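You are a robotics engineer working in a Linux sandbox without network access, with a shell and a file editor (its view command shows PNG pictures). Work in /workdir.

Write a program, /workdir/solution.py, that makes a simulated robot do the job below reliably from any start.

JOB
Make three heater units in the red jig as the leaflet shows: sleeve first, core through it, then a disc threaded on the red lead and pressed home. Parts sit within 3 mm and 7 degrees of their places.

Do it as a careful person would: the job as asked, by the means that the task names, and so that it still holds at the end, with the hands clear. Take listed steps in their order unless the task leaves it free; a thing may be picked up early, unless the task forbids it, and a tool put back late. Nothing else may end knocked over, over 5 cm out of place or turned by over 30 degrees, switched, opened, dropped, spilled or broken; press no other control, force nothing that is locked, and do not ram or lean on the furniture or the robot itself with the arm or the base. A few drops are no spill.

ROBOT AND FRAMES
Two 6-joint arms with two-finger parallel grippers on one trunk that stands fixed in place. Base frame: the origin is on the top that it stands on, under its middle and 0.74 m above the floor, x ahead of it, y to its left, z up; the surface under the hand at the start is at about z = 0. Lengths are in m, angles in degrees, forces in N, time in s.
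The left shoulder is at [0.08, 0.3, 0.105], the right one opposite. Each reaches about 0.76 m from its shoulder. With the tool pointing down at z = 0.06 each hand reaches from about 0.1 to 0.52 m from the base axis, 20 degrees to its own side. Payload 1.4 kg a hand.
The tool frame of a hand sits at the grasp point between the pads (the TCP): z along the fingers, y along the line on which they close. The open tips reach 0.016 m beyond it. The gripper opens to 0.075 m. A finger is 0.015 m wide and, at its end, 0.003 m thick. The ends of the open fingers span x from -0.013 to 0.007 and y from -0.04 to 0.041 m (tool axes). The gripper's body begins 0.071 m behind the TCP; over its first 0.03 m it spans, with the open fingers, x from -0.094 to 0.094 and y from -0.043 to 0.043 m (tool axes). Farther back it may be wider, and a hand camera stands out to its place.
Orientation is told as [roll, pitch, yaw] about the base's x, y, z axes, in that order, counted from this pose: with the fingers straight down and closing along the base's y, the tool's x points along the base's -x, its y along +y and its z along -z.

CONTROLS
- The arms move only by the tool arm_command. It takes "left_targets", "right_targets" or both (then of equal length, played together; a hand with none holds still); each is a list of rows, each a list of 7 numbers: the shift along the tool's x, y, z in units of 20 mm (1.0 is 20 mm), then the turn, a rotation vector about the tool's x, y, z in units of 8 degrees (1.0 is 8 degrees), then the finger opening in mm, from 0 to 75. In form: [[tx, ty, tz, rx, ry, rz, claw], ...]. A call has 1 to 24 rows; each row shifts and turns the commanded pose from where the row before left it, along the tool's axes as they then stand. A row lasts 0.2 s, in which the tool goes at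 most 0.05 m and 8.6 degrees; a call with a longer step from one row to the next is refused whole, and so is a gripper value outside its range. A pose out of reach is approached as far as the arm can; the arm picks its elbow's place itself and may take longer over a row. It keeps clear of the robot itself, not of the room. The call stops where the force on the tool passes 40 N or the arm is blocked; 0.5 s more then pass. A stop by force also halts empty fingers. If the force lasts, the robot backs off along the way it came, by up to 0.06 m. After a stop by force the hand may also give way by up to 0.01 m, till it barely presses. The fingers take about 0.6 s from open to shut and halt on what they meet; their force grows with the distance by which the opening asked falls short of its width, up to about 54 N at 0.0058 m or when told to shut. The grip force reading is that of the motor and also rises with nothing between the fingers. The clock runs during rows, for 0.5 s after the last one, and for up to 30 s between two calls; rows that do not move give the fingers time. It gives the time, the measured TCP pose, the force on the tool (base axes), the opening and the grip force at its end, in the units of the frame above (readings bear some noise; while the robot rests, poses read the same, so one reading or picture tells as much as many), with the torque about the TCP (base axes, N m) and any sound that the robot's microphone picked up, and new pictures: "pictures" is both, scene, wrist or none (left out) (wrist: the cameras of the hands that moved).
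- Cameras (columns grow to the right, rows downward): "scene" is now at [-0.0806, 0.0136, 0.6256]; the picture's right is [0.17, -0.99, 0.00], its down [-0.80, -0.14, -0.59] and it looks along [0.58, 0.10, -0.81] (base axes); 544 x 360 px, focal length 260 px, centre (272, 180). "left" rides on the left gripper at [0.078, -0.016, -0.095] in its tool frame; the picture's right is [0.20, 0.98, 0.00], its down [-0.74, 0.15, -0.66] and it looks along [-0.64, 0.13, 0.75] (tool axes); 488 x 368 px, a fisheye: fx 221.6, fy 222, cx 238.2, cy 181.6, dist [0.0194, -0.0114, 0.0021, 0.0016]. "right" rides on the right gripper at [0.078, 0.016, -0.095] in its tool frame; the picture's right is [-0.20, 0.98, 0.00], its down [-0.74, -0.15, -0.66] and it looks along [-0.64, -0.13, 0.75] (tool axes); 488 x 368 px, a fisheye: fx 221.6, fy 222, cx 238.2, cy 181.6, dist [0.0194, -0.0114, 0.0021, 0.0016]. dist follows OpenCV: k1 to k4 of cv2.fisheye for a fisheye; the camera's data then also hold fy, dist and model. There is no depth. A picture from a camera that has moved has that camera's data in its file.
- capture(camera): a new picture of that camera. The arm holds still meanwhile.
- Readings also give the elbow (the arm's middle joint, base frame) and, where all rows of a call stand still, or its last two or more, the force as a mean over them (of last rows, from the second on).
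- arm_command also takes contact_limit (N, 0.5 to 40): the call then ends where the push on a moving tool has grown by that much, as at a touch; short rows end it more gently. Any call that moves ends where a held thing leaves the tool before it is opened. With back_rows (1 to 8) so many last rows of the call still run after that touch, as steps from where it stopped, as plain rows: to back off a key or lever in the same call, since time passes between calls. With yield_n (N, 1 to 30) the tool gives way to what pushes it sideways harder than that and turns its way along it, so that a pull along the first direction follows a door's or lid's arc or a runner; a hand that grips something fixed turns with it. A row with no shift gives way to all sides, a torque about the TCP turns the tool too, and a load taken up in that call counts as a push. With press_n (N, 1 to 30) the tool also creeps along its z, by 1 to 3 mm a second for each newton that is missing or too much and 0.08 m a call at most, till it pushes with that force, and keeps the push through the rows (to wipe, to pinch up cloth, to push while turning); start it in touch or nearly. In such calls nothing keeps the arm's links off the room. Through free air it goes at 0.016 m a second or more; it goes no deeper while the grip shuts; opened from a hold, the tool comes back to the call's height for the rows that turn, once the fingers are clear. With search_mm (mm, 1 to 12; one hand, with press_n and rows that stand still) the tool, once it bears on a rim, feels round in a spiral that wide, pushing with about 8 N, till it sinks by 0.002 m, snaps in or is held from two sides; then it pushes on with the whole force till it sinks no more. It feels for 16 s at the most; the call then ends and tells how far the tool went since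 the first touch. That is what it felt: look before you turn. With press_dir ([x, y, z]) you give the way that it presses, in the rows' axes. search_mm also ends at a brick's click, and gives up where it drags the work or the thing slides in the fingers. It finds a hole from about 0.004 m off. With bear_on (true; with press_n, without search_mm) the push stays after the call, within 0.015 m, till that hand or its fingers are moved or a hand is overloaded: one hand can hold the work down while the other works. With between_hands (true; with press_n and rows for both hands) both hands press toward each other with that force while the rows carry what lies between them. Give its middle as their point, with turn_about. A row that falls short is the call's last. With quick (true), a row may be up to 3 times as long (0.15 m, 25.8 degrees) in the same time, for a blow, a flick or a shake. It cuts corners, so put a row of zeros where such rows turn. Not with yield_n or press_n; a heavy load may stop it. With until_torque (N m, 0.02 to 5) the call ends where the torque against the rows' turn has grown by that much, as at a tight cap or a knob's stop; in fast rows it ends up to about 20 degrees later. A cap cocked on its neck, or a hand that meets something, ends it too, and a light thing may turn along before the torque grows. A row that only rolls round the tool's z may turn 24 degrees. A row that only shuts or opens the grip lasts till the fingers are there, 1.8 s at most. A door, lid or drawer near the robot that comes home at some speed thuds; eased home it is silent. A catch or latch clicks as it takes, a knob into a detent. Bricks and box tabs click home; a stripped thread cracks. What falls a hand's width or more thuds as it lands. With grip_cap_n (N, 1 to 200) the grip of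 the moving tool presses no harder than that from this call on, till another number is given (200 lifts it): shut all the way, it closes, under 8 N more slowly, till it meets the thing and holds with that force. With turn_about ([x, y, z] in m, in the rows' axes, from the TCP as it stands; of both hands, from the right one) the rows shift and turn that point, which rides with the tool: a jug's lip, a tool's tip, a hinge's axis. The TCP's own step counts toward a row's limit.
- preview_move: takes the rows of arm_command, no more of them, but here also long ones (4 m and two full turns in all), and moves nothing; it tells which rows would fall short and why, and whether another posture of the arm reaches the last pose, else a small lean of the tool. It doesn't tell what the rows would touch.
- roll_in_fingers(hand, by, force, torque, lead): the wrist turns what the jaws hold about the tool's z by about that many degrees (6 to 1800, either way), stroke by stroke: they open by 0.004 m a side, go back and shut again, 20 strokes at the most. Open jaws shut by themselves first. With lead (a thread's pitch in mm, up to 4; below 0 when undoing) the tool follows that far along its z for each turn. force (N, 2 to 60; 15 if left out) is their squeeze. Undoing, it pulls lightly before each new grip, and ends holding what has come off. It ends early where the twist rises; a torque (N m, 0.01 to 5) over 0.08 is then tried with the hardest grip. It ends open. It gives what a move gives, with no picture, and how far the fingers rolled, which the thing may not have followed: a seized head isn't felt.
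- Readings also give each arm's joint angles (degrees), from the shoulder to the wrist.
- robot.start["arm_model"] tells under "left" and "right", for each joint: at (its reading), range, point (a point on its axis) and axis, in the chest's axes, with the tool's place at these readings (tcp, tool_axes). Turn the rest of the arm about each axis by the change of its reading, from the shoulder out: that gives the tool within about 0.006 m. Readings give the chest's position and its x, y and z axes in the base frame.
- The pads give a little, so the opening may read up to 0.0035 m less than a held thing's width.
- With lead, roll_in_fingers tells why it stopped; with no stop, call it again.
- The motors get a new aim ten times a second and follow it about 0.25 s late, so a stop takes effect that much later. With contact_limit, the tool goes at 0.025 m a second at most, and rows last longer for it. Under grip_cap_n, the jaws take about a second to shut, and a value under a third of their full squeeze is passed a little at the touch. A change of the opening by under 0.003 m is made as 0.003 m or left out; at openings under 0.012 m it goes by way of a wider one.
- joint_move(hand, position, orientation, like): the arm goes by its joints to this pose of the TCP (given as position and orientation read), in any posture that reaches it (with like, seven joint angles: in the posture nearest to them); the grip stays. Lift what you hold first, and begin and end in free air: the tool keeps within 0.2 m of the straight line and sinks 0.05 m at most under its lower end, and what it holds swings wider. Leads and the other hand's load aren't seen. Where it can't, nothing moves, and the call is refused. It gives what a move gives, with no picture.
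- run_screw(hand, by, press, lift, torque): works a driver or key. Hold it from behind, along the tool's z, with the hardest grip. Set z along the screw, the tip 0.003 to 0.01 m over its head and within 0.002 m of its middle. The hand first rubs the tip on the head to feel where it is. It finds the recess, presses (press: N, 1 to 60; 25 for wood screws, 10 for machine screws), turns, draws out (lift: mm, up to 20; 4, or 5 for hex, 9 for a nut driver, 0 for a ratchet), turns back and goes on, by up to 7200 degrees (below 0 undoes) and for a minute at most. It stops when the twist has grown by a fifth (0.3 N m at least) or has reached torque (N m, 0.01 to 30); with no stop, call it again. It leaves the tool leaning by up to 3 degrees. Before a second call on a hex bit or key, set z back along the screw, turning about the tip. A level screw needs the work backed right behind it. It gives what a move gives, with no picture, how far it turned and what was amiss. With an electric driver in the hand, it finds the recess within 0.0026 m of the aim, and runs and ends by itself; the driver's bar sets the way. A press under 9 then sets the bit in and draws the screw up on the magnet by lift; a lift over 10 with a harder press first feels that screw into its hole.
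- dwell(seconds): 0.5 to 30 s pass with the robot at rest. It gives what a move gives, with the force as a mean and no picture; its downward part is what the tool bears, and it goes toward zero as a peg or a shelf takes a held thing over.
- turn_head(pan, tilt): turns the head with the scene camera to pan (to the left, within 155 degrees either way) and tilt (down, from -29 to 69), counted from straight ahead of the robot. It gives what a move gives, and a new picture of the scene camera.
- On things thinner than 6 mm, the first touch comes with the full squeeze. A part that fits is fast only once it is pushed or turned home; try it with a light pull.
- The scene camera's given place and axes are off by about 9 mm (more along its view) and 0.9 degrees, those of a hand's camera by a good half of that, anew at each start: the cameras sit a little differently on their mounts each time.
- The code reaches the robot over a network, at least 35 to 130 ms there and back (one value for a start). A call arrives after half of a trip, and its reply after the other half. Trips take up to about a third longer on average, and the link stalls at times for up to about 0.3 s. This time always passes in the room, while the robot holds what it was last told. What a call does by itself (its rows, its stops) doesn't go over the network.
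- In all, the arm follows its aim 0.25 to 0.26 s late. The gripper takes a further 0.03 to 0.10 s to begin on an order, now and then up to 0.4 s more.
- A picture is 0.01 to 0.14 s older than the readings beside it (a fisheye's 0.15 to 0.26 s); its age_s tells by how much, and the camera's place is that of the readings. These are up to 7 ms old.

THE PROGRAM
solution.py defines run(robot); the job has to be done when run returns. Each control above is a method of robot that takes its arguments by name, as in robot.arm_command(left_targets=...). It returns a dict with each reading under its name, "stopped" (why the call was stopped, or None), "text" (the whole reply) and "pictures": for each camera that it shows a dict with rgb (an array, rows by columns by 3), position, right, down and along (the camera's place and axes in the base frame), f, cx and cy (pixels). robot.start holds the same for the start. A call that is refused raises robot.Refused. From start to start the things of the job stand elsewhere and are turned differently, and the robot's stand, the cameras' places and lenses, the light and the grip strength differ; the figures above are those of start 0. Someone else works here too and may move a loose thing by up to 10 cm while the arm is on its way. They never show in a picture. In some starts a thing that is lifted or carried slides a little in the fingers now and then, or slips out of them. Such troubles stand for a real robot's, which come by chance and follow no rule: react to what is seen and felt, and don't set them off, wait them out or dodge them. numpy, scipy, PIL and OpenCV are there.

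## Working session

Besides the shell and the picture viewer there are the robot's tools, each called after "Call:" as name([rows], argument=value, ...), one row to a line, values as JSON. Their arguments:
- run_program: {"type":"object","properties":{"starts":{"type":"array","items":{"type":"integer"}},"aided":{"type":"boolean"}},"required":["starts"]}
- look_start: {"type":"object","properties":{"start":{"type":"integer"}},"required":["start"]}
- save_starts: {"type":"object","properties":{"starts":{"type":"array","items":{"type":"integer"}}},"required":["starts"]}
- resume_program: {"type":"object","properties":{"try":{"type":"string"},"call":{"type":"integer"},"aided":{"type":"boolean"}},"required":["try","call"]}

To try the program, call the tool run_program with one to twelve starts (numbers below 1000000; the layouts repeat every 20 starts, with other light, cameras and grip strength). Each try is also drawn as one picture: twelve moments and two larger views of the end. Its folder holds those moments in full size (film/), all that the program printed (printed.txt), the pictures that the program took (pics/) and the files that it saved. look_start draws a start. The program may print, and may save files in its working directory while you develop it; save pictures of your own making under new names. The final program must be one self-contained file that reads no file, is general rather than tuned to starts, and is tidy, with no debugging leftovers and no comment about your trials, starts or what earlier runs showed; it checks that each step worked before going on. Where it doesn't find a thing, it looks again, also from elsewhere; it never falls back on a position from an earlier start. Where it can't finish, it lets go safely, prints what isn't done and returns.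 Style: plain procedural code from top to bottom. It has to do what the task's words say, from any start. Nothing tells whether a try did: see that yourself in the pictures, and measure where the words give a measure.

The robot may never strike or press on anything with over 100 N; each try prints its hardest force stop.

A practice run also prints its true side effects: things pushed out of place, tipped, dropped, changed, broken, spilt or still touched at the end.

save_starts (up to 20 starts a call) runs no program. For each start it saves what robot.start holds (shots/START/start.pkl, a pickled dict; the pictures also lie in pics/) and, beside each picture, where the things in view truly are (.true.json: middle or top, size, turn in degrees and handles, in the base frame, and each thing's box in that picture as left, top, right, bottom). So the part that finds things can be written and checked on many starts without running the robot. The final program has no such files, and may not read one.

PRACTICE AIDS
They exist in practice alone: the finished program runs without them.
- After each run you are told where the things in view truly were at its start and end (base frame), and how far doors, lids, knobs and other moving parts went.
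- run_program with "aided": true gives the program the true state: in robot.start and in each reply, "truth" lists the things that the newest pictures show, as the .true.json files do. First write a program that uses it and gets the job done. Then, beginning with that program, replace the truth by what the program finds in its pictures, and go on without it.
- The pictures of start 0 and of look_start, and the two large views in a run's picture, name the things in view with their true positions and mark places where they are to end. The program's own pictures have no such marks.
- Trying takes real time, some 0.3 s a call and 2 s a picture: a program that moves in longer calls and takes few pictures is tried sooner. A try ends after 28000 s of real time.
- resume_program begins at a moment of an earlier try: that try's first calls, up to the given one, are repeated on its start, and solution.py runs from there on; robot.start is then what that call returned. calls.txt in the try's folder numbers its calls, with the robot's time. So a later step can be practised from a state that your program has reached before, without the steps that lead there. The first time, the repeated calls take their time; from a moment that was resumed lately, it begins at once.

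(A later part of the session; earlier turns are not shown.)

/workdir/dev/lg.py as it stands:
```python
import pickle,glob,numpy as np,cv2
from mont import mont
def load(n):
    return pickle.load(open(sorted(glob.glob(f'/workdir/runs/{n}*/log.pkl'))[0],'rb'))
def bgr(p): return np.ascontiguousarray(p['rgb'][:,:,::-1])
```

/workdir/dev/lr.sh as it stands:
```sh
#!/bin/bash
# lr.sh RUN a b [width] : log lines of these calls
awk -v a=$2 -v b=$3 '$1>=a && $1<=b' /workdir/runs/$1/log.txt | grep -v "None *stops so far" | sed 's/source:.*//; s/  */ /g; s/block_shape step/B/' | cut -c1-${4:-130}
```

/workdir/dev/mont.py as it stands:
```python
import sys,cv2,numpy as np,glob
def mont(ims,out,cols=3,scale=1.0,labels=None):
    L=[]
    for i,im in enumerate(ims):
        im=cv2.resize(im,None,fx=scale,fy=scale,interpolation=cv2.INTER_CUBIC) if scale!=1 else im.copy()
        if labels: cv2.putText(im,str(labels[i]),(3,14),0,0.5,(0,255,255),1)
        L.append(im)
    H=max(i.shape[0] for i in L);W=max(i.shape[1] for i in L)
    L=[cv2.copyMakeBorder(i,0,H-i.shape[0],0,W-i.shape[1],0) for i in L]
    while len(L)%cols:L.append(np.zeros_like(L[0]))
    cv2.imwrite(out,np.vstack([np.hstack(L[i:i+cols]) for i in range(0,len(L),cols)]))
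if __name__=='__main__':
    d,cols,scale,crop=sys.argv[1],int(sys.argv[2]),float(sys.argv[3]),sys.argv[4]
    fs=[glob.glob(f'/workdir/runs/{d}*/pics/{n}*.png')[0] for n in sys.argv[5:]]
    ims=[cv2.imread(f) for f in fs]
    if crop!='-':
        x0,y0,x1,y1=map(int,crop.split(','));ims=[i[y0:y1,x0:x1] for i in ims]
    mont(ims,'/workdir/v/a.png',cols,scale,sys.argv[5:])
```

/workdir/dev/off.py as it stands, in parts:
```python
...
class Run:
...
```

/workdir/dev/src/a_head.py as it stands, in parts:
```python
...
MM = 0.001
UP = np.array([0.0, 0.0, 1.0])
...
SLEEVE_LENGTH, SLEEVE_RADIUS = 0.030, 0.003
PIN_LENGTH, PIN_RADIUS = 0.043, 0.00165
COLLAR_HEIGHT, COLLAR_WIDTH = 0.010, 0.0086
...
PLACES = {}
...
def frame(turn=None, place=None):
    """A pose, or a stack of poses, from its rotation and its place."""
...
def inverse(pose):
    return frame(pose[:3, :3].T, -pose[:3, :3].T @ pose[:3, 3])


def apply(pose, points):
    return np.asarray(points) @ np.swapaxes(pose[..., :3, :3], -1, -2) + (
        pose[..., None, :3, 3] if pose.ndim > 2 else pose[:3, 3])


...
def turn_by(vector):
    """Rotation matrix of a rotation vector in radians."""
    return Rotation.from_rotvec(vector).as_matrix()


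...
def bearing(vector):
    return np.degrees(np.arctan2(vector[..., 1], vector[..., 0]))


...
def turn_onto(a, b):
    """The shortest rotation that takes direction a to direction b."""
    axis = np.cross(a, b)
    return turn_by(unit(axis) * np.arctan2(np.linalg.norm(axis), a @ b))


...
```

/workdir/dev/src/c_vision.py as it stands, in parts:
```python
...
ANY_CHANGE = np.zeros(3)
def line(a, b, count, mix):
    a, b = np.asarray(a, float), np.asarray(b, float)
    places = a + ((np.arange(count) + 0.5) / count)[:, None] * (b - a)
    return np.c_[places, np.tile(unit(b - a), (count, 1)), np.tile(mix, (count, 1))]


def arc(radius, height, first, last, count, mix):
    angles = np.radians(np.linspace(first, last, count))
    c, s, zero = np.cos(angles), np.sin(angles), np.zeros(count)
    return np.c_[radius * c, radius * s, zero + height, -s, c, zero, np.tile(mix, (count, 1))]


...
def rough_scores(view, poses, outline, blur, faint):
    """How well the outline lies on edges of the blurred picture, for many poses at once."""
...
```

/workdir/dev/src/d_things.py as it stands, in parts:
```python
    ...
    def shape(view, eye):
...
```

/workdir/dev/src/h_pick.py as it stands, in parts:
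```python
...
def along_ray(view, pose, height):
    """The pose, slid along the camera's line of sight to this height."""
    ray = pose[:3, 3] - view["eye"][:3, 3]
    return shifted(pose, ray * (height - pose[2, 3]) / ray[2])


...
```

```bash
cd /workdir/dev; cat off.py heldset.py show.py; python3 - <<'E'
import pickle
D=pickle.load(open('/workdir/runs/017_start0/dbg.pkl','rb'))
print(D['truth'][369][:3])
E
```

```text
import glob,pickle,time
from lg import *
for f in sorted(glob.glob('/workdir/dev/src/*.py')): exec(compile(open(f).read(),f,'exec'))
np.set_printoptions(precision=2,suppress=True,linewidth=200)
def overlay(view,items,centre=None,half=40,scale=5):
    im=np.ascontiguousarray(view['rgb'][:,:,::-1]).copy()
    if centre is None: x0,y0=0,0
    else:
        x0=int(np.clip(centre[0]-half,0,im.shape[1]-2*half));y0=int(np.clip(centre[1]-half,0,im.shape[0]-2*half));im=im[y0:y0+2*half,x0:x0+2*half]
    im=cv2.resize(im,None,fx=scale,fy=scale,interpolation=cv2.INTER_CUBIC)
    for shape,pose,col in items:
        o=shape(view,apply(inverse(pose),view['eye'][:3,3]));px,n,seen=outline_pixels(view,pose,o)
        for p,s in zip(px,seen):
            q=(p-[x0,y0]+0.5)*scale-0.5
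            if np.abs(q).max()<5000: cv2.circle(im,tuple(np.round(q*16).astype(int).tolist()),16 if scale>1.6 else 8,col if s else (255,0,255),-1,cv2.LINE_AA,4)
    return im
def relook(reply,hand):
    global take_picture
    LINK['reply']=reply
    take_picture=lambda c: make_view(reply['pictures'][c])
    return look(hand)
class Run:
    def __init__(s,n):
        s.d=sorted(glob.glob(f'/workdir/runs/{n}')+glob.glob(f'/workdir/runs/{n}_*'))[0];s.D=pickle.load(open(s.d+'/dbg.pkl','rb'))
        f=sorted(glob.glob(s.d+'/pics/*.png'),key=lambda f:(int(f.split('/')[-1].split('_')[0]),f));s.files=[x for x in f if not x.split('/')[-1].startswith('000_')]
    def view(s,n):
        p=s.D['pics'][n];v=make_view(dict(p,rgb=cv2.imread(s.files[s.D['caps'][n]])[:,:,::-1].copy()));v['eye']=p['eye'];v.pop('maps',0)
        for side in(-1,1):
            c=finger_corners(side,p['opening']);hide(v,v['tool'],c[[0,1,2,4,6]]);hide(v,v['tool'],c[2:])
        PLACES.update(p['places']);h=p['hand'];HANDS.setdefault(h,dict(base=np.array([0.06,0.3 if h=='left' else -0.3,0]),tilt=np.eye(3)))
        return v
def rep_(t,P,r): print(t,P[:3,3]*1e3,'yaw %.1f'%bearing(P[:3,0]),'tilt',np.degrees(P[:2,2]),'sh %.2f seen %.2f sw %.2f sc %.0f'%(r['share'],r['seen'],r['swell'],r['score']),r['doubt'][:3]*1e3,np.degrees(r['doubt'][3:]))
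"""cases of held parts: (run, picture, kind, prior, truth)"""
from off import *
import re
def jig_true(R):
    # seated or not, the jig's middle is one of a few round places
    p=np.median([v['places']['jig'][:3,3] for v in R.D['pics'].values() if v.get('over')=='jig'],axis=0)
    return p
def cases(runs):
    out=[]
    for r in runs:
        R=Run(r);held=None;kind=None;pick=0
        for l in open(R.d+'/log.txt'):
            m=re.search(r'> pick (\w+)',l)
            if m: kind=m[1];held=None
            m=re.search(r'< pick <(\S+) (\S+) (\S+)\|y\S+ z(\S+),',l)
            if m:
                a=np.radians(float(m[4]));ax=np.array([np.sin(a),0,-np.cos(a)]);pick+=1;first=True
                held=frame(np.c_[np.cross([0,1,0],ax),[0,1,0],ax],np.array([float(m[k]) for k in (1,2,3)])*MM)
            m=re.match(r'\s*(\d+).* HELD (\w+)',l)
            if m and held is not None:
                n=int(m[1])
                if n not in R.D['truth']: continue
                tool=R.D['pics'][n]['tool'];ts=[t for t in R.D['truth'][n] if t['name'].endswith(kind)]
                if not ts: continue
                t=min(ts,key=lambda t:np.linalg.norm(np.array(t['centre'])-tool[:3,3]))
                if np.linalg.norm(np.array(t['centre'])-tool[:3,3])<0.04: out.append(dict(R=R,run=r,n=n,kind=kind,held=held,t=t,pick=pick))
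    return out
"""show.py RUN cols scale half|0 n... : pictures with fit overlays; half>0 crops round the last part fitted"""
import sys,glob,pickle,cv2,numpy as np
from mont import mont
run,cols,scale,half=sys.argv[1],int(sys.argv[2]),float(sys.argv[3]),int(sys.argv[4])
d=sorted(glob.glob(f'/workdir/runs/{run}')+glob.glob(f'/workdir/runs/{run}_*'))[0];D=pickle.load(open(d+'/dbg.pkl','rb'))
files=sorted(glob.glob(d+'/pics/*.png'),key=lambda f:(int(f.split('/')[-1].split('_')[0]),f))
files=[f for f in files if not f.split('/')[-1].startswith('000_')]
caps=D.get('caps') or {}
ims=[];labs=[]
for a in sys.argv[5:]:
    raw=a.endswith('r');n=int(a.rstrip('r'))
    im=cv2.imread(files[caps[n]]);fits=[f for f in D['fits'] if f[0]==n]
    x0=y0=0
    if half:
        parts=[f for f in fits if 'block' not in f[1]]
        c=(parts[-1][2].max(0)+parts[-1][2].min(0))/2 if parts else (240,150)
        x0=int(np.clip(c[0]-half,0,im.shape[1]-2*half));y0=int(np.clip(c[1]-half,0,im.shape[0]-2*half));im=im[y0:y0+2*half,x0:x0+2*half]
    im=cv2.resize(im,None,fx=scale,fy=scale,interpolation=cv2.INTER_CUBIC)
    for _,name,px,seen,share in ([] if raw else fits):
        for p,s in zip(px,seen):
            q=(p-[x0,y0]+0.5)*scale-0.5
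            if np.abs(q).max()<5000: cv2.circle(im,tuple(np.round(q*16).astype(int).tolist()),16 if scale>1.6 else 6,(255,0,255) if not s else (0,255,255) if 'block' in name else (0,255,0),-1,cv2.LINE_AA,4)
    ims.append(im);labs.append(a)
mont(ims,'/workdir/v/a.png',cols,1,labs)
[{'name': 'large sleeve', 'centre': [0.327, -0.02, 0.031], 'size': [0.006, 0.006, 0.03], 'yaw': -102.0, 'tilt': 1, 'foot_top_z': [0.016, 0.046]}, {'name': 'large core', 'centre': [0.321, 0.021, 0.074], 'size': [0.009, 0.009, 0.085], 'yaw': -90.0, 'tilt': 1, 'foot_top_z': [0.031, 0.117]}, {'name': 'large sleeve', 'centre': [0.327, 0.035, 0.031], 'size': [0.006, 0.006, 0.03], 'yaw': -92.0, 'tilt': 0, 'foot_top_z': [0.016, 0.046]}]
```

```bash
cd /workdir/dev; cat > moved.py <<'E'
"""things that stand low and changed place"""
import pickle,sys,numpy as np
for r in sys.argv[1:]:
    D=pickle.load(open(f'/workdir/runs/{r}/dbg.pkl','rb'));T=D['truth'];seen={};out=[]
    for n in sorted(T):
        for t in T[n]:
            nm=t['name'];c=np.array(t['centre'])
            low={'large disc':0.0095,'large sleeve':0.0195,'large core':0.0475}.get(nm,1)
            if c[2]>low or (nm=='large core' and min(abs(c[0]-x) for x in (0.177,0.227,0.327))<0.005): continue
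            L=seen.setdefault(nm,[])
            if not any(np.linalg.norm(c-p)<0.006 for p in L): L.append(c); 
    print(r,{k:len(v) for k,v in seen.items() if len(v)!=(3 if k.startswith('large') else 2 if 'carton' in k else 1)})
E
python3 moved.py $(cd ../runs; ls -d 015* 016* 017*)
```

```text
015_start1 {'large disc': 4}
015_start15 {'large core': 5}
015_start2 {}
015_start3 {'large core': 4}
015_start4 {'large core': 4}
015_start5 {}
016_start15 {'large disc': 5}
016_start3 {'large core': 2}
016_start4 {}
016_start5 {'large disc': 5}
016_start6 {}
016_start7 {}
017_start0 {}
017_start10 {}
017_start11 {}
017_start12 {'large disc': 6}
017_start13 {}
017_start14 {}
017_start16 {}
017_start17 {}
017_start18 {}
017_start19 {}
017_start8 {}
017_start9 {}
```

```bash
cd /workdir/dev; cat > moved2.py <<'E'
import pickle,sys,numpy as np
for r in sys.argv[1:]:
    D=pickle.load(open(f'/workdir/runs/{r}/dbg.pkl','rb'));T=D['truth'];L=[]
    print(r)
    for n in sorted(T):
        for t in T[n]:
            c=np.array(t['centre'])
            if t['name']=='large disc' and c[2]<0.0095 and not any(np.linalg.norm(c-p)<0.006 for p in L):
                L.append(c);print(' ',n,c,t['yaw'],t['tilt'], D['pics'][n]['tool'][:3,3].round(3) if n in D['pics'] else '')
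E
python3 moved2.py 015_start1 016_start15 016_start5 017_start12
```

```text
015_start1
  1 [0.28  0.314 0.008] -72.0 0 
  1 [0.335 0.271 0.008] -72.0 0 
  1 [0.371 0.333 0.008] -72.0 0 
  823 [0.347 0.351 0.008] -76.0 0 [0.368 0.33  0.066]
016_start15
  17 [0.178 0.5   0.008] -66.0 0 [0.245 0.225 0.139]
  584 [0.208 0.565 0.008] -66.0 0 [0.037 0.496 0.142]
  586 [0.118 0.537 0.008] -66.0 0 [0.151 0.502 0.142]
  705 [0.182 0.531 0.008] -62.0 0 [0.114 0.536 0.07 ]
  706 [0.218 0.528 0.008] -62.0 0 
016_start5
  409 [0.058 0.534 0.008] -93.0 0 [0.054 0.502 0.141]
  409 [0.095 0.474 0.008] -93.0 0 [0.054 0.502 0.141]
  409 [0.15  0.519 0.008] -93.0 0 [0.054 0.502 0.141]
  413 [0.054 0.512 0.008] -94.0 0 [0.074 0.51  0.067]
  414 [0.047 0.471 0.008] -90.0 0 
017_start12
  1 [0.313 0.25  0.008] -114.0 0 
  1 [0.326 0.181 0.008] -114.0 0 
  1 [0.394 0.204 0.008] -114.0 0 
  442 [0.341 0.171 0.008] -114.0 0 
  443 [0.367 0.153 0.008] -122.0 0 [0.322 0.177 0.066]
  444 [0.376 0.146 0.008] -123.0 0 
```

```bash
cd /workdir/dev; python3 show.py 017_start0 2 3 100 369r 404r 212r 211r 2>&1 | tail -1; grep -n "end_shape" ../runs/017_start0/log.txt | cut -c1-60 | head -12
```

```text
KeyError: 212
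81: 47  76.3   fit pic47 end_shape step [-0.   -0.48 -0.52] 
149: 99 128.9   fit pic99 end_shape step [-0.   -0.16  2.09]
221:155 184.0   fit pic155 end_shape step [-0.   -0.44  1.06
294:211 241.2   fit pic211 end_shape step [-0.   -0.36 -2.97
335:247 268.8   fit pic247 end_shape step [ 0.   -0.    0.17
373:280 294.6   fit pic280 end_shape step [ 0.   -0.11 -0.09
403:305 315.0   fit pic305 end_shape step [0.   0.12 0.07] [
484:369 376.0   fit pic369 end_shape step [-0.   -0.66 -2.77
524:404 405.3   fit pic404 end_shape step [ 0.   -0.51 -0.87
572:447 440.2   fit pic447 end_shape step [ 0.   -0.07  0.16
612:482 467.3   fit pic482 end_shape step [ 0.    0.   -0.15
661:526 503.4   fit pic526 end_shape step [ 0.   -0.05 -0.37
```

```bash
cd /workdir/dev; cat > crop.py <<'E'
"""crop.py cols scale x0 y0 x1 y1 gamma RUN:n ..."""
import sys
from off import *
from mont import mont
cols,scale=int(sys.argv[1]),float(sys.argv[2]);x0,y0,x1,y1=map(int,sys.argv[3:7]);g=float(sys.argv[7]);ims=[];Rs={}
for a in sys.argv[8:]:
    r,n=a.split(':');R=Rs.setdefault(r,None) or Run(r);Rs[r]=R
    im=cv2.imread(R.files[R.D['caps'][int(n)]])[y0:y1,x0:x1]
    im=(255*(im/255.)**g).astype(np.uint8)
    ims.append(cv2.resize(im,None,fx=scale,fy=scale,interpolation=cv2.INTER_CUBIC))
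mont(ims,'/workdir/v/a.png',cols,1,sys.argv[8:])
E
for r in 016_start5 017_start11 017_start18; do grep -E "end_shape" ../runs/$r/log.txt | awk '{printf "%s ", $1}'; echo; done
python3 crop.py 4 3 190 60 290 280 0.7 017_start0:369 017_start0:404 017_start0:211 017_start0:247
```

```text
56 117 177 232 295 371 
56 112 165 226 300 370 
51 102 158 221 290 351 390 
```

View /workdir/v/a.png

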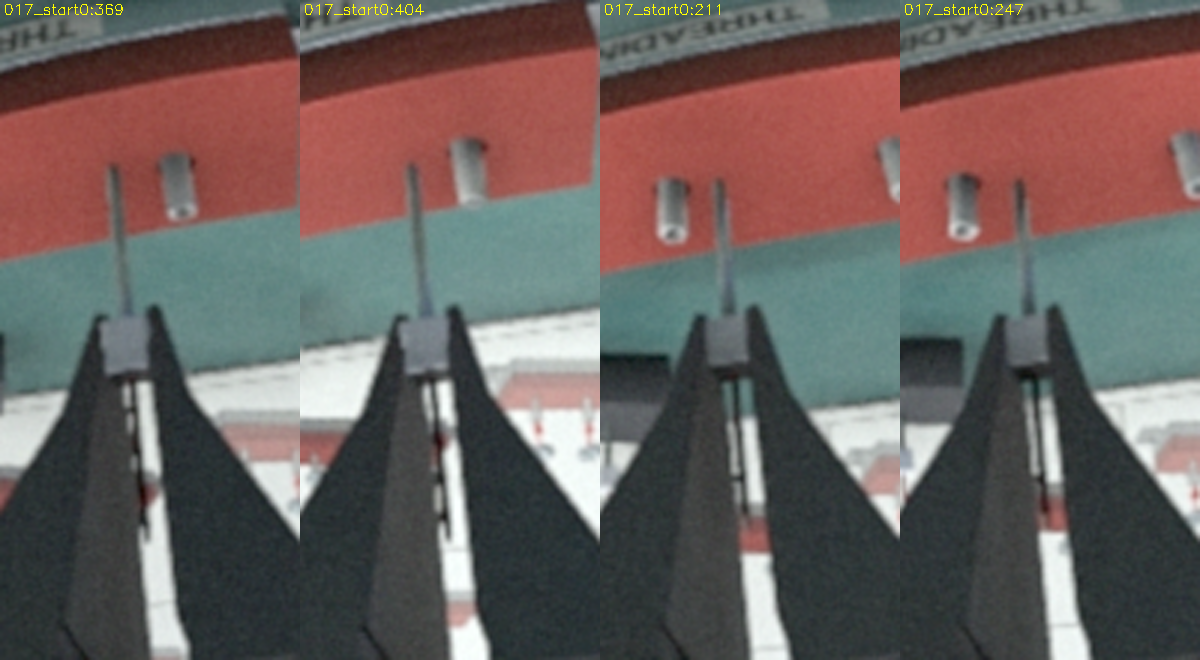

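```bash
cd /workdir/dev; python3 crop.py 6 4 205 110 275 230 0.7 017_start0:47 017_start0:99 017_start0:155 016_start5:56 016_start5:117 017_start11:112 016_start5:232 016_start5:295 016_start5:371 017_start11:300 017_start18:290 017_start18:351
```

```text
(no output)
```

View /workdir/v/a.png

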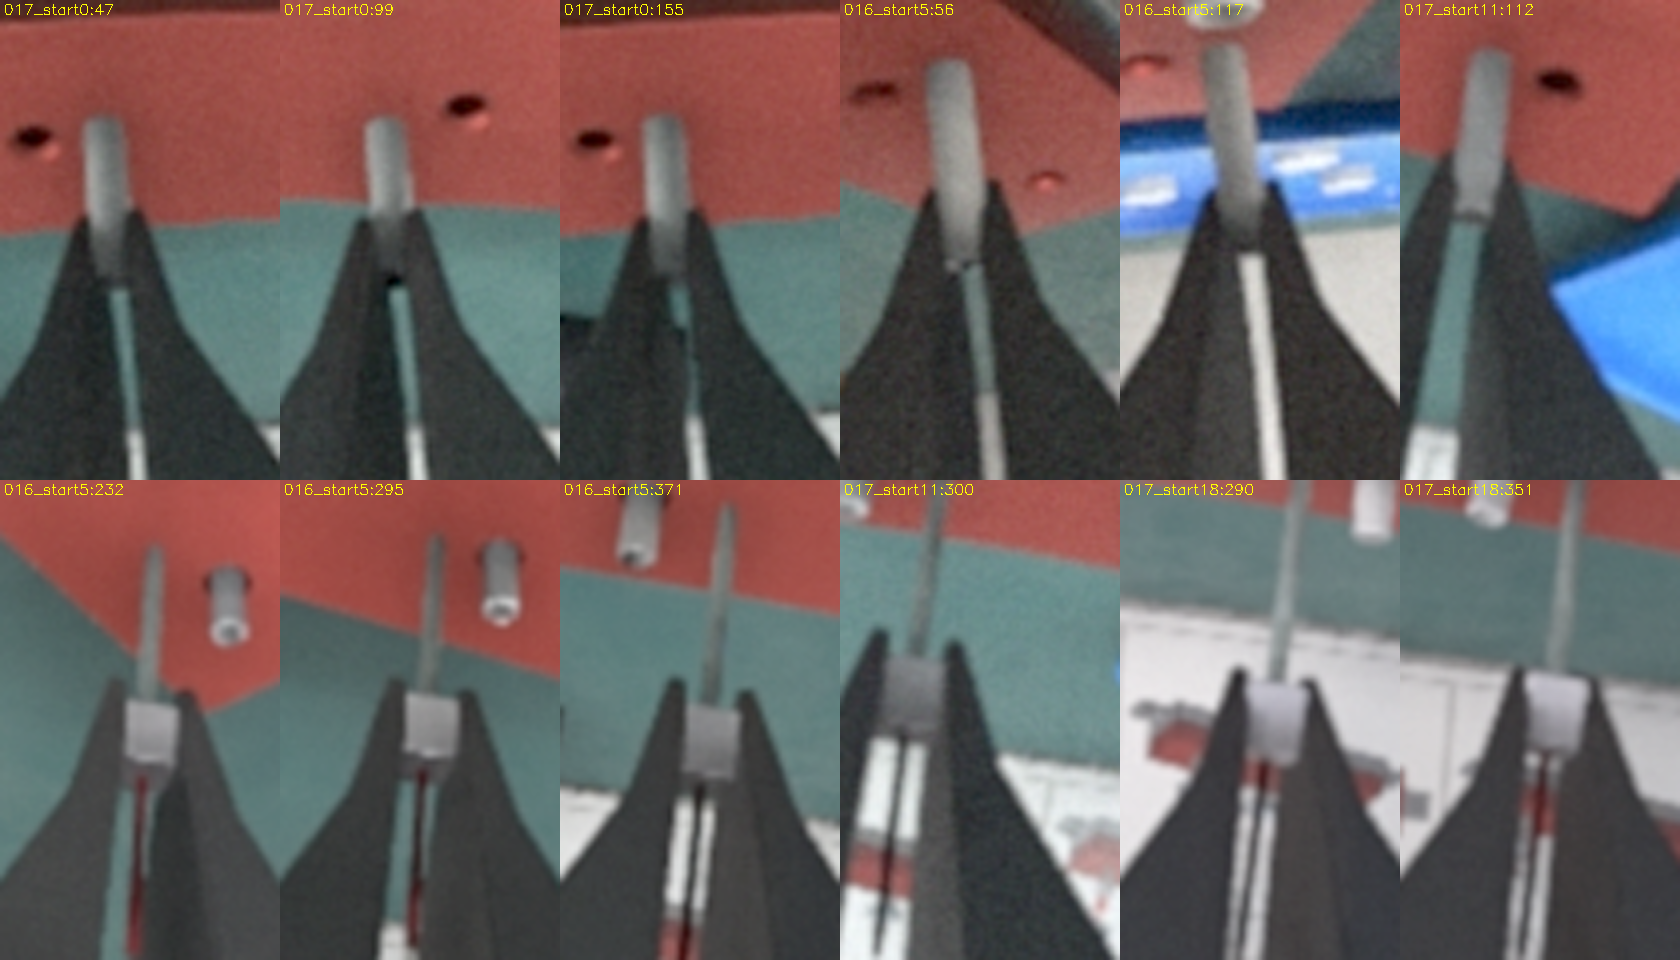

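```bash
cd /workdir/dev; cat > t_tilt.py <<'E'
import sys,re
from off import *
def cases(runs):
    for r in runs:
        R=Run(r);kind=None;ks={}
        for l in open(R.d+'/log.txt'):
            m=re.search(r'> pick (\w+)',l)
            if m: kind=m[1]
            if 'end_shape' in l: ks[int(l.split()[0])]=kind
        for (n,k,guess,pose,share),f in zip(R.D['poses'],R.D['fits']):
            if f[1]=='end_shape' and share>0.45:
                v=R.view(n);ts=[t for t in R.D['truth'].get(n,[]) if t['name'].endswith(ks[n])]
                if not ts: continue
                t=min(ts,key=lambda t:np.linalg.norm(np.array(t['centre'])-v['tool'][:3,3]))
                yield r,n,ks[n],v,guess,pose,t
def tilts(view,kind,part):
    angles=np.arange(-30,30.1,0.5)
    poses=part@frame(turn_by(np.radians(angles)[:,None]*[0,1,0]))
    eye=apply(inverse(part),view['eye'][:3,3])
    near=np.sign(eye[0]);w=COLLAR_WIDTH/2
    if kind=='core':
        lo,hi=PIN_LENGTH,PIN_LENGTH+COLLAR_HEIGHT
        o=[line([near*w,-3.2*MM,lo],[near*w,3.2*MM,lo],8,ANY_CHANGE),line([near*w,-3*MM,hi],[near*w,3*MM,hi],6,ANY_CHANGE),line([-near*w,-3*MM,hi],[-near*w,3*MM,hi],6,ANY_CHANGE)]
    else:
        f=bearing(eye)
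        o=[arc(SLEEVE_RADIUS,SLEEVE_LENGTH,f+140,f+220,8,ANY_CHANGE),arc(SLEEVE_RADIUS,SLEEVE_LENGTH,f-40,f+40,8,ANY_CHANGE)]
    view=dict(view,clear=np.ones_like(view['clear']),slopes={})
    poses=np.r_[part[None],poses]
    return angles,[rough_scores(view,poses,x,0.8,4.0)[1:] for x in o]
if __name__=='__main__':
    import os
    runs=sorted(d for d in os.listdir('/workdir/runs') if d[:3] in('016','017'))
    out=[]
    for r,n,kind,v,guess,pose,t in cases(runs):
        end=along_ray(v,pose,PLACES['jig'][2,3]-0.3*MM)
        up=frame(turn_onto(end[:3,2],UP)@end[:3,:3],end[:3,3])
        a,s=tilts(v,kind,up)
        prior=np.degrees(np.arcsin(guess[:3,2]@up[:3,0]))
        out.append(dict(r=r,n=n,kind=kind,a=a,s=s,prior=prior,t=t,up=up,jig=PLACES['jig'].copy(),dz=(pose-guess)[2,3],eye=v['eye']))
    pickle.dump(out,open('/tmp/tilt.pkl','wb'))
E
python3 t_tilt.py; cat > t_tilt2.py <<'E'
import pickle,numpy as np,cv2
O=pickle.load(open('/tmp/tilt.pkl','rb'))
ims=[]
for kind in('core','sleeve'):
    L=[o for o in O if o['kind']==kind];rows=[]
    for o in L:
        j=o['jig'];c=np.array(o['t']['centre'])
        jx=min((0.177,0.227,0.327),key=lambda x:abs(x-j[0,3]));jy=min(np.arange(-0.02,0.3,0.05),key=lambda y:abs(y-j[1,3]))
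        e=np.linalg.inv(j)@o['up'][:,3];yaw=np.arctan2(j[1,0],j[0,0]);yt=np.round(yaw/(np.pi/2))*np.pi/2
        R=lambda a:np.array([[np.cos(a),-np.sin(a)],[np.sin(a),np.cos(a)]])
        ew=R(yt)@e[:2]+[jx,jy];xw=R(yt-yaw)@o['up'][:2,0]
        o['true']=np.degrees((c[:2]-ew)@xw/(0.0425 if kind=='core' else 0.015))
        s=sum(o['s']);o['est']=o['a'][np.argmax(s-0.002*o['a']**2)]
    print(kind,len(L))
    print(' '.join('%s/%s/%.0f'%(o['est'],o['t']['tilt'],o['true']) for o in L))
    ims.append(np.hstack([np.array([np.r_[o['s'][k]/o['s'][k].max().clip(4),1] for o in L]) for k in range(len(L[0]['s']))]))
w=max(i.shape[1] for i in ims)
im=np.vstack([np.pad(i,((0,3),(0,w-i.shape[1]))) for i in ims])
cv2.imwrite('/workdir/v/a.png',cv2.resize((im.clip(0,1)*255).astype(np.uint8),None,fx=3,fy=5,interpolation=0))
E
python3 t_tilt2.py
```

```text
core 73
-0.5/0/2 -3.0/3/-1 -1.5/2/-0 -1.5/1/0 -1.0/1/0 -1.0/1/-0 -0.5/1/1 0.0/1/-1 -0.5/3/-2 0.0/1/0 1.0/1/1 -0.5/1/-0 0.0/1/-0 1.0/1/0 3.5/2/3 2.0/0/1 2.0/1/1 0.5/1/1 0.0/1/0 1.0/0/1 -1.0/2/-0 -1.0/2/-1 -0.5/1/-0 -0.5/1/-0 0.5/1/0 -2.5/4/-3 -2.5/4/-3 -2.5/4/-3 0.0/1/-1 -5.0/7/-6 -5.5/7/-6 -5.0/7/-6 -4.5/7/-5 -4.5/6/-6 -4.5/6/-5 -4.5/6/-4 -0.5/1/-0 -0.5/1/-0 1.5/0/1 0.5/1/0 1.0/1/0 12.5/1/1 -1.5/2/-2 0.0/1/1 0.0/1/1 1.0/1/1 -1.0/2/-0 1.0/0/1 -0.5/1/0 0.5/0/0 -1.0/2/-1 -1.0/2/-1 -0.5/2/-2 1.0/0/1 0.0/1/0 -0.5/1/0 -2.0/3/-2 -0.5/2/-1 0.5/1/-0 -0.5/1/-1 -22.5/2/-1 1.0/1/1 0.5/1/0 0.0/2/-0 1.0/1/1 17.0/1/1 1.0/1/-0 0.0/1/-1 0.0/1/-0 -1.0/1/-1 0.0/1/0 -0.5/0/1 0.5/1/1
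sleeve 54
9.5/0/2 1.5/1/3 -1.0/1/-3 1.0/0/-1 -8.5/1/-2 0.5/2/-1 -10.5/0/0 -9.0/1/-1 2.5/1/1 -1.5/0/-0 7.5/1/3 1.0/0/0 -9.0/0/0 -9.5/0/-2 -8.5/1/2 1.0/1/-0 0.5/0/2 1.5/0/1 10.0/0/0 0.5/0/-1 -30.0/0/-3 2.0/0/0 1.0/0/0 1.0/0/0 1.0/1/-3 3.0/0/1 0.0/1/-4 11.0/0/-1 -1.0/0/-0 2.0/2/2 3.0/1/0 -9.0/0/-1 1.5/1/2 1.5/0/-0 1.5/1/-2 2.0/0/-1 0.5/1/-2 8.0/0/-4 1.0/1/-3 1.5/0/-2 1.0/0/1 0.5/1/1 0.0/1/-3 2.0/0/-3 2.0/1/-2 1.5/1/4 2.5/0/-2 4.0/2/-1 9.0/1/3 -0.5/3/-4 1.0/0/-3 1.5/1/-2 3.0/1/0 2.0/1/0
```

View /workdir/v/a.png

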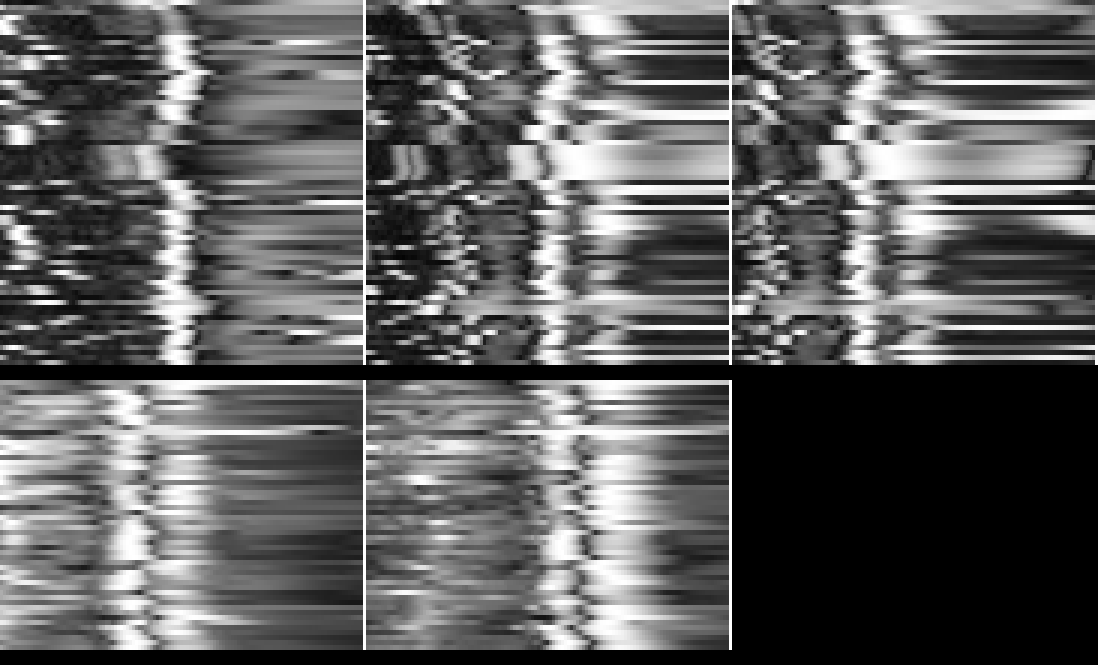

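```bash
cd /workdir/dev; sed -i 's/f+140,f+220,8,ANY_CHANGE),arc(SLEEVE_RADIUS,SLEEVE_LENGTH,f-40,f+40,8,ANY_CHANGE)/f+140,f+220,8,-PALER),arc(SLEEVE_RADIUS,SLEEVE_LENGTH,f-40,f+40,8,-BRIGHTER)/' t_tilt.py; python3 t_tilt.py; python3 - <<'E'
import pickle,numpy as np
O=pickle.load(open('/tmp/tilt.pkl','rb'))
for kind in('core','sleeve'):
  L=[o for o in O if o['kind']==kind]
  for k in (0.002,0.01,0.02,0.04):
    for w in ((1,1,1),(1,0.5,1),(1,0,1)) if kind=='core' else ((1,1),(1,0.5),(1,0)):
      e=np.array([o['a'][np.argmax(sum(a*b for a,b in zip(w,o['s']))-k*o['a']**2)] for o in L]);t=np.array([o['t']['tilt'] for o in L])
      print(kind,k,w,'mean %.1f'%e[t<3].mean(),'bad',e[np.abs(np.abs(e)-t)>3], e[t>3])
E
```

```text
core 0.002 (1, 1, 1) mean 0.2 bad [ 12.5 -22.5  17. ] [-2.5 -2.5 -2.5 -5.  -5.5 -5.  -4.5 -4.5 -4.5 -4.5]
core 0.002 (1, 0.5, 1) mean -0.2 bad [-22.5  15. ] [-2.5 -2.5 -3.  -5.5 -5.5 -5.5 -5.  -4.5 -4.5 -5. ]
core 0.002 (1, 0, 1) mean -0.2 bad [ 11.   11.  -25.5  12. ] [-3.  -3.  -3.5 -6.  -6.  -5.5 -5.5 -5.  -5.  -5. ]
core 0.01 (1, 1, 1) mean 0.4 bad [14.5] [-2.5 -2.5 -2.5 -5.  -5.5 -5.  -4.5 -4.  -4.5 -4.5]
core 0.01 (1, 0.5, 1) mean -0.0 bad [] [-2.5 -2.5 -3.  -5.5 -5.5 -5.  -5.  -4.5 -4.5 -5. ]
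core 0.01 (1, 0, 1) mean -0.4 bad [] [-3.  -3.  -3.  -5.5 -6.  -5.5 -5.  -5.  -5.  -5. ]
core 0.02 (1, 1, 1) mean 0.1 bad [] [-2.5 -2.5 -2.5 -5.  -5.5 -5.  -4.5 -4.  -4.5 -4.5]
core 0.02 (1, 0.5, 1) mean -0.0 bad [] [-2.5 -2.5 -3.  -5.  -5.5 -5.  -4.5 -4.5 -4.5 -4.5]
core 0.02 (1, 0, 1) mean -0.4 bad [] [-3.  -3.  -3.  -5.5 -6.  -5.5 -5.  -5.  -5.  -5. ]
core 0.04 (1, 1, 1) mean 0.1 bad [] [-2.5 -2.5 -2.5 -5.  -5.  -4.5 -4.5 -4.  -4.  -4. ]
core 0.04 (1, 0.5, 1) mean -0.1 bad [] [-2.5 -2.5 -2.5 -5.  -5.5 -5.  -4.5 -4.  -4.5 -4.5]
core 0.04 (1, 0, 1) mean -0.3 bad [] [-3.  -3.  -3.  -5.  -5.5 -5.  -4.5 -4.5 -4.5 -4.5]
sleeve 0.002 (1, 1) mean 0.9 bad [-12.  -12.5] []
sleeve 0.002 (1, 0.5) mean 0.6 bad [-11.5 -12.    3.5] []
sleeve 0.002 (1, 0) mean 0.9 bad [16.  20.5  7.5  5. ] []
sleeve 0.01 (1, 1) mean 0.8 bad [-11.5 -12. ] []
sleeve 0.01 (1, 0.5) mean 0.7 bad [ -7.  -12.    3.5] []
sleeve 0.01 (1, 0) mean 0.1 bad [5.] []
sleeve 0.02 (1, 1) mean 0.9 bad [ -7.5 -12. ] []
sleeve 0.02 (1, 0.5) mean 0.9 bad [-7.   3.5] []
sleeve 0.02 (1, 0) mean 0.1 bad [4.5] []
sleeve 0.04 (1, 1) mean 0.8 bad [ -7. -12.] []
sleeve 0.04 (1, 0.5) mean 0.9 bad [] []
sleeve 0.04 (1, 0) mean 0.1 bad [4.5] []
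```

```bash
cd /workdir/runs; for r in 016* 017*; do echo -n "$r $(grep -c 'heard: snap' $r/log.txt) $(grep -c 'press_home True' $r/log.txt) | "; done; echo; cat 016*/log.txt 017*/log.txt | grep -o "heard: .*" | sort | uniq -c | head; for r in 016* 017*; do grep -B1 -A1 "heard: snap" $r/log.txt | grep " \. " | sed 's/.*\] \[/[/' | awk -F'[][ ]+' '{printf "%s ", $4}'; echo -n "| "; done; echo; cd ../dev; ./lr.sh 017_start12 436 462 | grep -v " \. " | cut -c1-170
```

```text
016_start15 3 3 | 016_start3 3 3 | 016_start4 3 3 | 016_start5 3 3 | 016_start6 3 3 | 016_start7 3 3 | 017_start0 3 3 | 017_start10 3 3 | 017_start11 3 3 | 017_start12 3 3 | 017_start13 3 3 | 017_start14 3 3 | 017_start16 3 3 | 017_start17 3 3 | 017_start18 3 3 | 017_start19 3 3 | 017_start8 3 3 | 017_start9 3 3 | 
     54 heard: snap
1 7.3 7.3 13 3.4 9.6 | 4.1 9.3 4.2 11.2 0.6 4.9 | 11.6 7.7 10.1 6.4 8.8 | 3.6 14.7 2 10.2 3.2 6.2 | 3.7 6.2 7.5 10.2 5.4 4 | 5.6 9.3 2.4 5.3 -0.1 2.7 | 12.1 5 10.4 9.7 12.4 | 2.4 4.4 1 3.9 3.5 9.4 | 11.8 13 6.4 14.9 | 3.7 5.6 5.4 9 4.9 7.8 | 4.5 4.6 11.2 13.4 2.8 5.9 | 5.5 10.6 3.2 8.5 11.8 | 6.8 11.6 11.1 2.2 3 | 2.8 3.5 13.7 16.3 | 7.5 11.1 5.5 8.5 2.3 4.6 | 12.4 12.6 0.7 1.9 2.5 8.1 | 1.1 3.8 5.1 10.2 2 5.3 | 12.7 4.7 10.9 4.1 3.4 | 
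436 468.6 > is_seated right core 0
437 468.6 fit pic437 B [0.98 0.93 0.65] [ 0.45 -0.12 -0.09] sh 0.84 seen 1.00 sw 0.30 sc 121
437 468.6 fit pic437 B [-0.99 2.91 2.91] [ 0.44 -0.12 -1.45] sh 0.85 seen 1.00 sw 0.30 sc 121
437 468.6 fit pic437 core step [-0.3 0.07 0.21] [-0.16 -0.03 -0.24] sh 0.92 seen 1.00 sw 0.41 sc 62
437 468.6 < is_seated True
437 468.6 > take_stock disc
437 468.6 > survey left tray
441 479.8 spot tray [<348.0 200.0 16.0|y-108.0 z0.0,0.0> 0.6423]
441 479.8 < survey pic441
441 479.8 fit pic441 disc step [ 0.13 0.58 -1.1 ] [ 0.19 0.4 -0.01] sh 0.88 seen 1.00 sw 0.17 sc 60
441 479.8 fit pic441 disc step [ 2.36 -5.44 -2.94] [ 0.26 -0.4 0.02] sh 0.46 seen 1.00 sw -0.24 sc 26
441 479.8 fit pic441 disc step [ 1.36 -1.06 -0.76] [ 0.13 0.4 -0.01] sh 0.90 seen 1.00 sw 0.16 sc 61
441 479.8 fit pic441 disc step [ 2.16 -0.59 -1.78] [0.13 0.15 0.01] sh 0.95 seen 1.00 sw 0.02 sc 63
441 479.8 > choose_grip disc [0 1 2]
441 479.8 < choose_grip {cost:0.8339 hand:left lean:20 pick:-20.01 set:-1.454 hole:2 
441 479.8 > pick disc {cost:0.8339 hand:left lean:20 pick:-20.01 set:-1.454 hole:2 
443 485.1 fit pic443 disc step [ 2.95 8.58 -0.29] [-0.4 0.66 -0.04] sh 0.89 seen 1.00 sw 0.25 sc 58
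443 485.1 fit pic443 disc step [ 1.1 -0.84 -0.59] [-0.33 0.58 -0.03] sh 0.89 seen 1.00 sw 0.28 sc 60
443 485.1 fit pic443 disc step [ 7.1 0.59 -1.1 ] [-0.84 -0.08 -0.02] sh 0.87 seen 0.72 sw 0.12 sc 40
446 487.9 fit pic446 disc step [-2.05 0.03 -0.55] [ 0. -0. -0.] sh 0.02 seen 1.00 sw 0.30 sc 1
446 487.9 > take_stock disc
446 487.9 > survey left tray
448 493.0 spot tray [<350.0 202.0 16.0|y-108.0 z0.0,0.0> 0.6409]
448 493.0 < survey pic448
448 493.0 fit pic448 disc step [ 1.76 0.19 -0.98] [ 0.13 0.21 -0.02] sh 0.88 seen 1.00 sw 0.17 sc 59
448 493.0 fit pic448 disc step [ 2.51 -6.36 -3.29] [ 0.12 -0.37 -0. ] sh 0.48 seen 1.00 sw -0.29 sc 26
448 493.0 fit pic448 disc step [ 1.37 0.22 -1.28] [-0.14 0.55 0. ] sh 0.96 seen 1.00 sw 0.08 sc 64
448 493.0 fit pic448 disc step [ 1.83 -0.9 -1.62] [ 0.07 0.31 -0.03] sh 0.92 seen 1.00 sw 0.05 sc 62
448 493.0 > choose_grip disc [0 1 2]
448 493.0 < choose_grip {cost:0.8313 hand:left lean:20 pick:-30 set:-1.454 hole:2 
448 493.0 > pick disc {cost:0.8313 hand:left lean:20 pick:-30 set:-1.454 hole:2 
450 498.3 fit pic450 disc step [1.31 1.08 0.43] [-0.17 0.55 -0.01] sh 0.87 seen 1.00 sw 0.34 sc 59
450 498.3 fit pic450 disc step [ 3.02 -3.65 -0.82] [-0.41 0.76 -0.05] sh 0.89 seen 1.00 sw 0.26 sc 60
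453 500.9 fit pic453 disc step [0.8 0.36 0.27] [-0.36 0.45 -0.01] sh 0.88 seen 1.00 sw 0.37 sc 59
```

```bash
cd /workdir/dev; python3 show.py 017_start12 3 1.2 0 439 443 446 2>&1 | tail -1; grep -E "fit pic" ../runs/017_start12/log.txt | awk '$1>430 && $1<470 {print $1}' | uniq | tr '\n' ' '
```

```text
KeyError: 439
433 437 441 443 446 448 450 453 463 
```

```bash
cd /workdir/dev; python3 show.py 017_start12 3 1.1 0 441 443 446 448 450 463 2>&1 | tail -1
```

```text
(no output)
```

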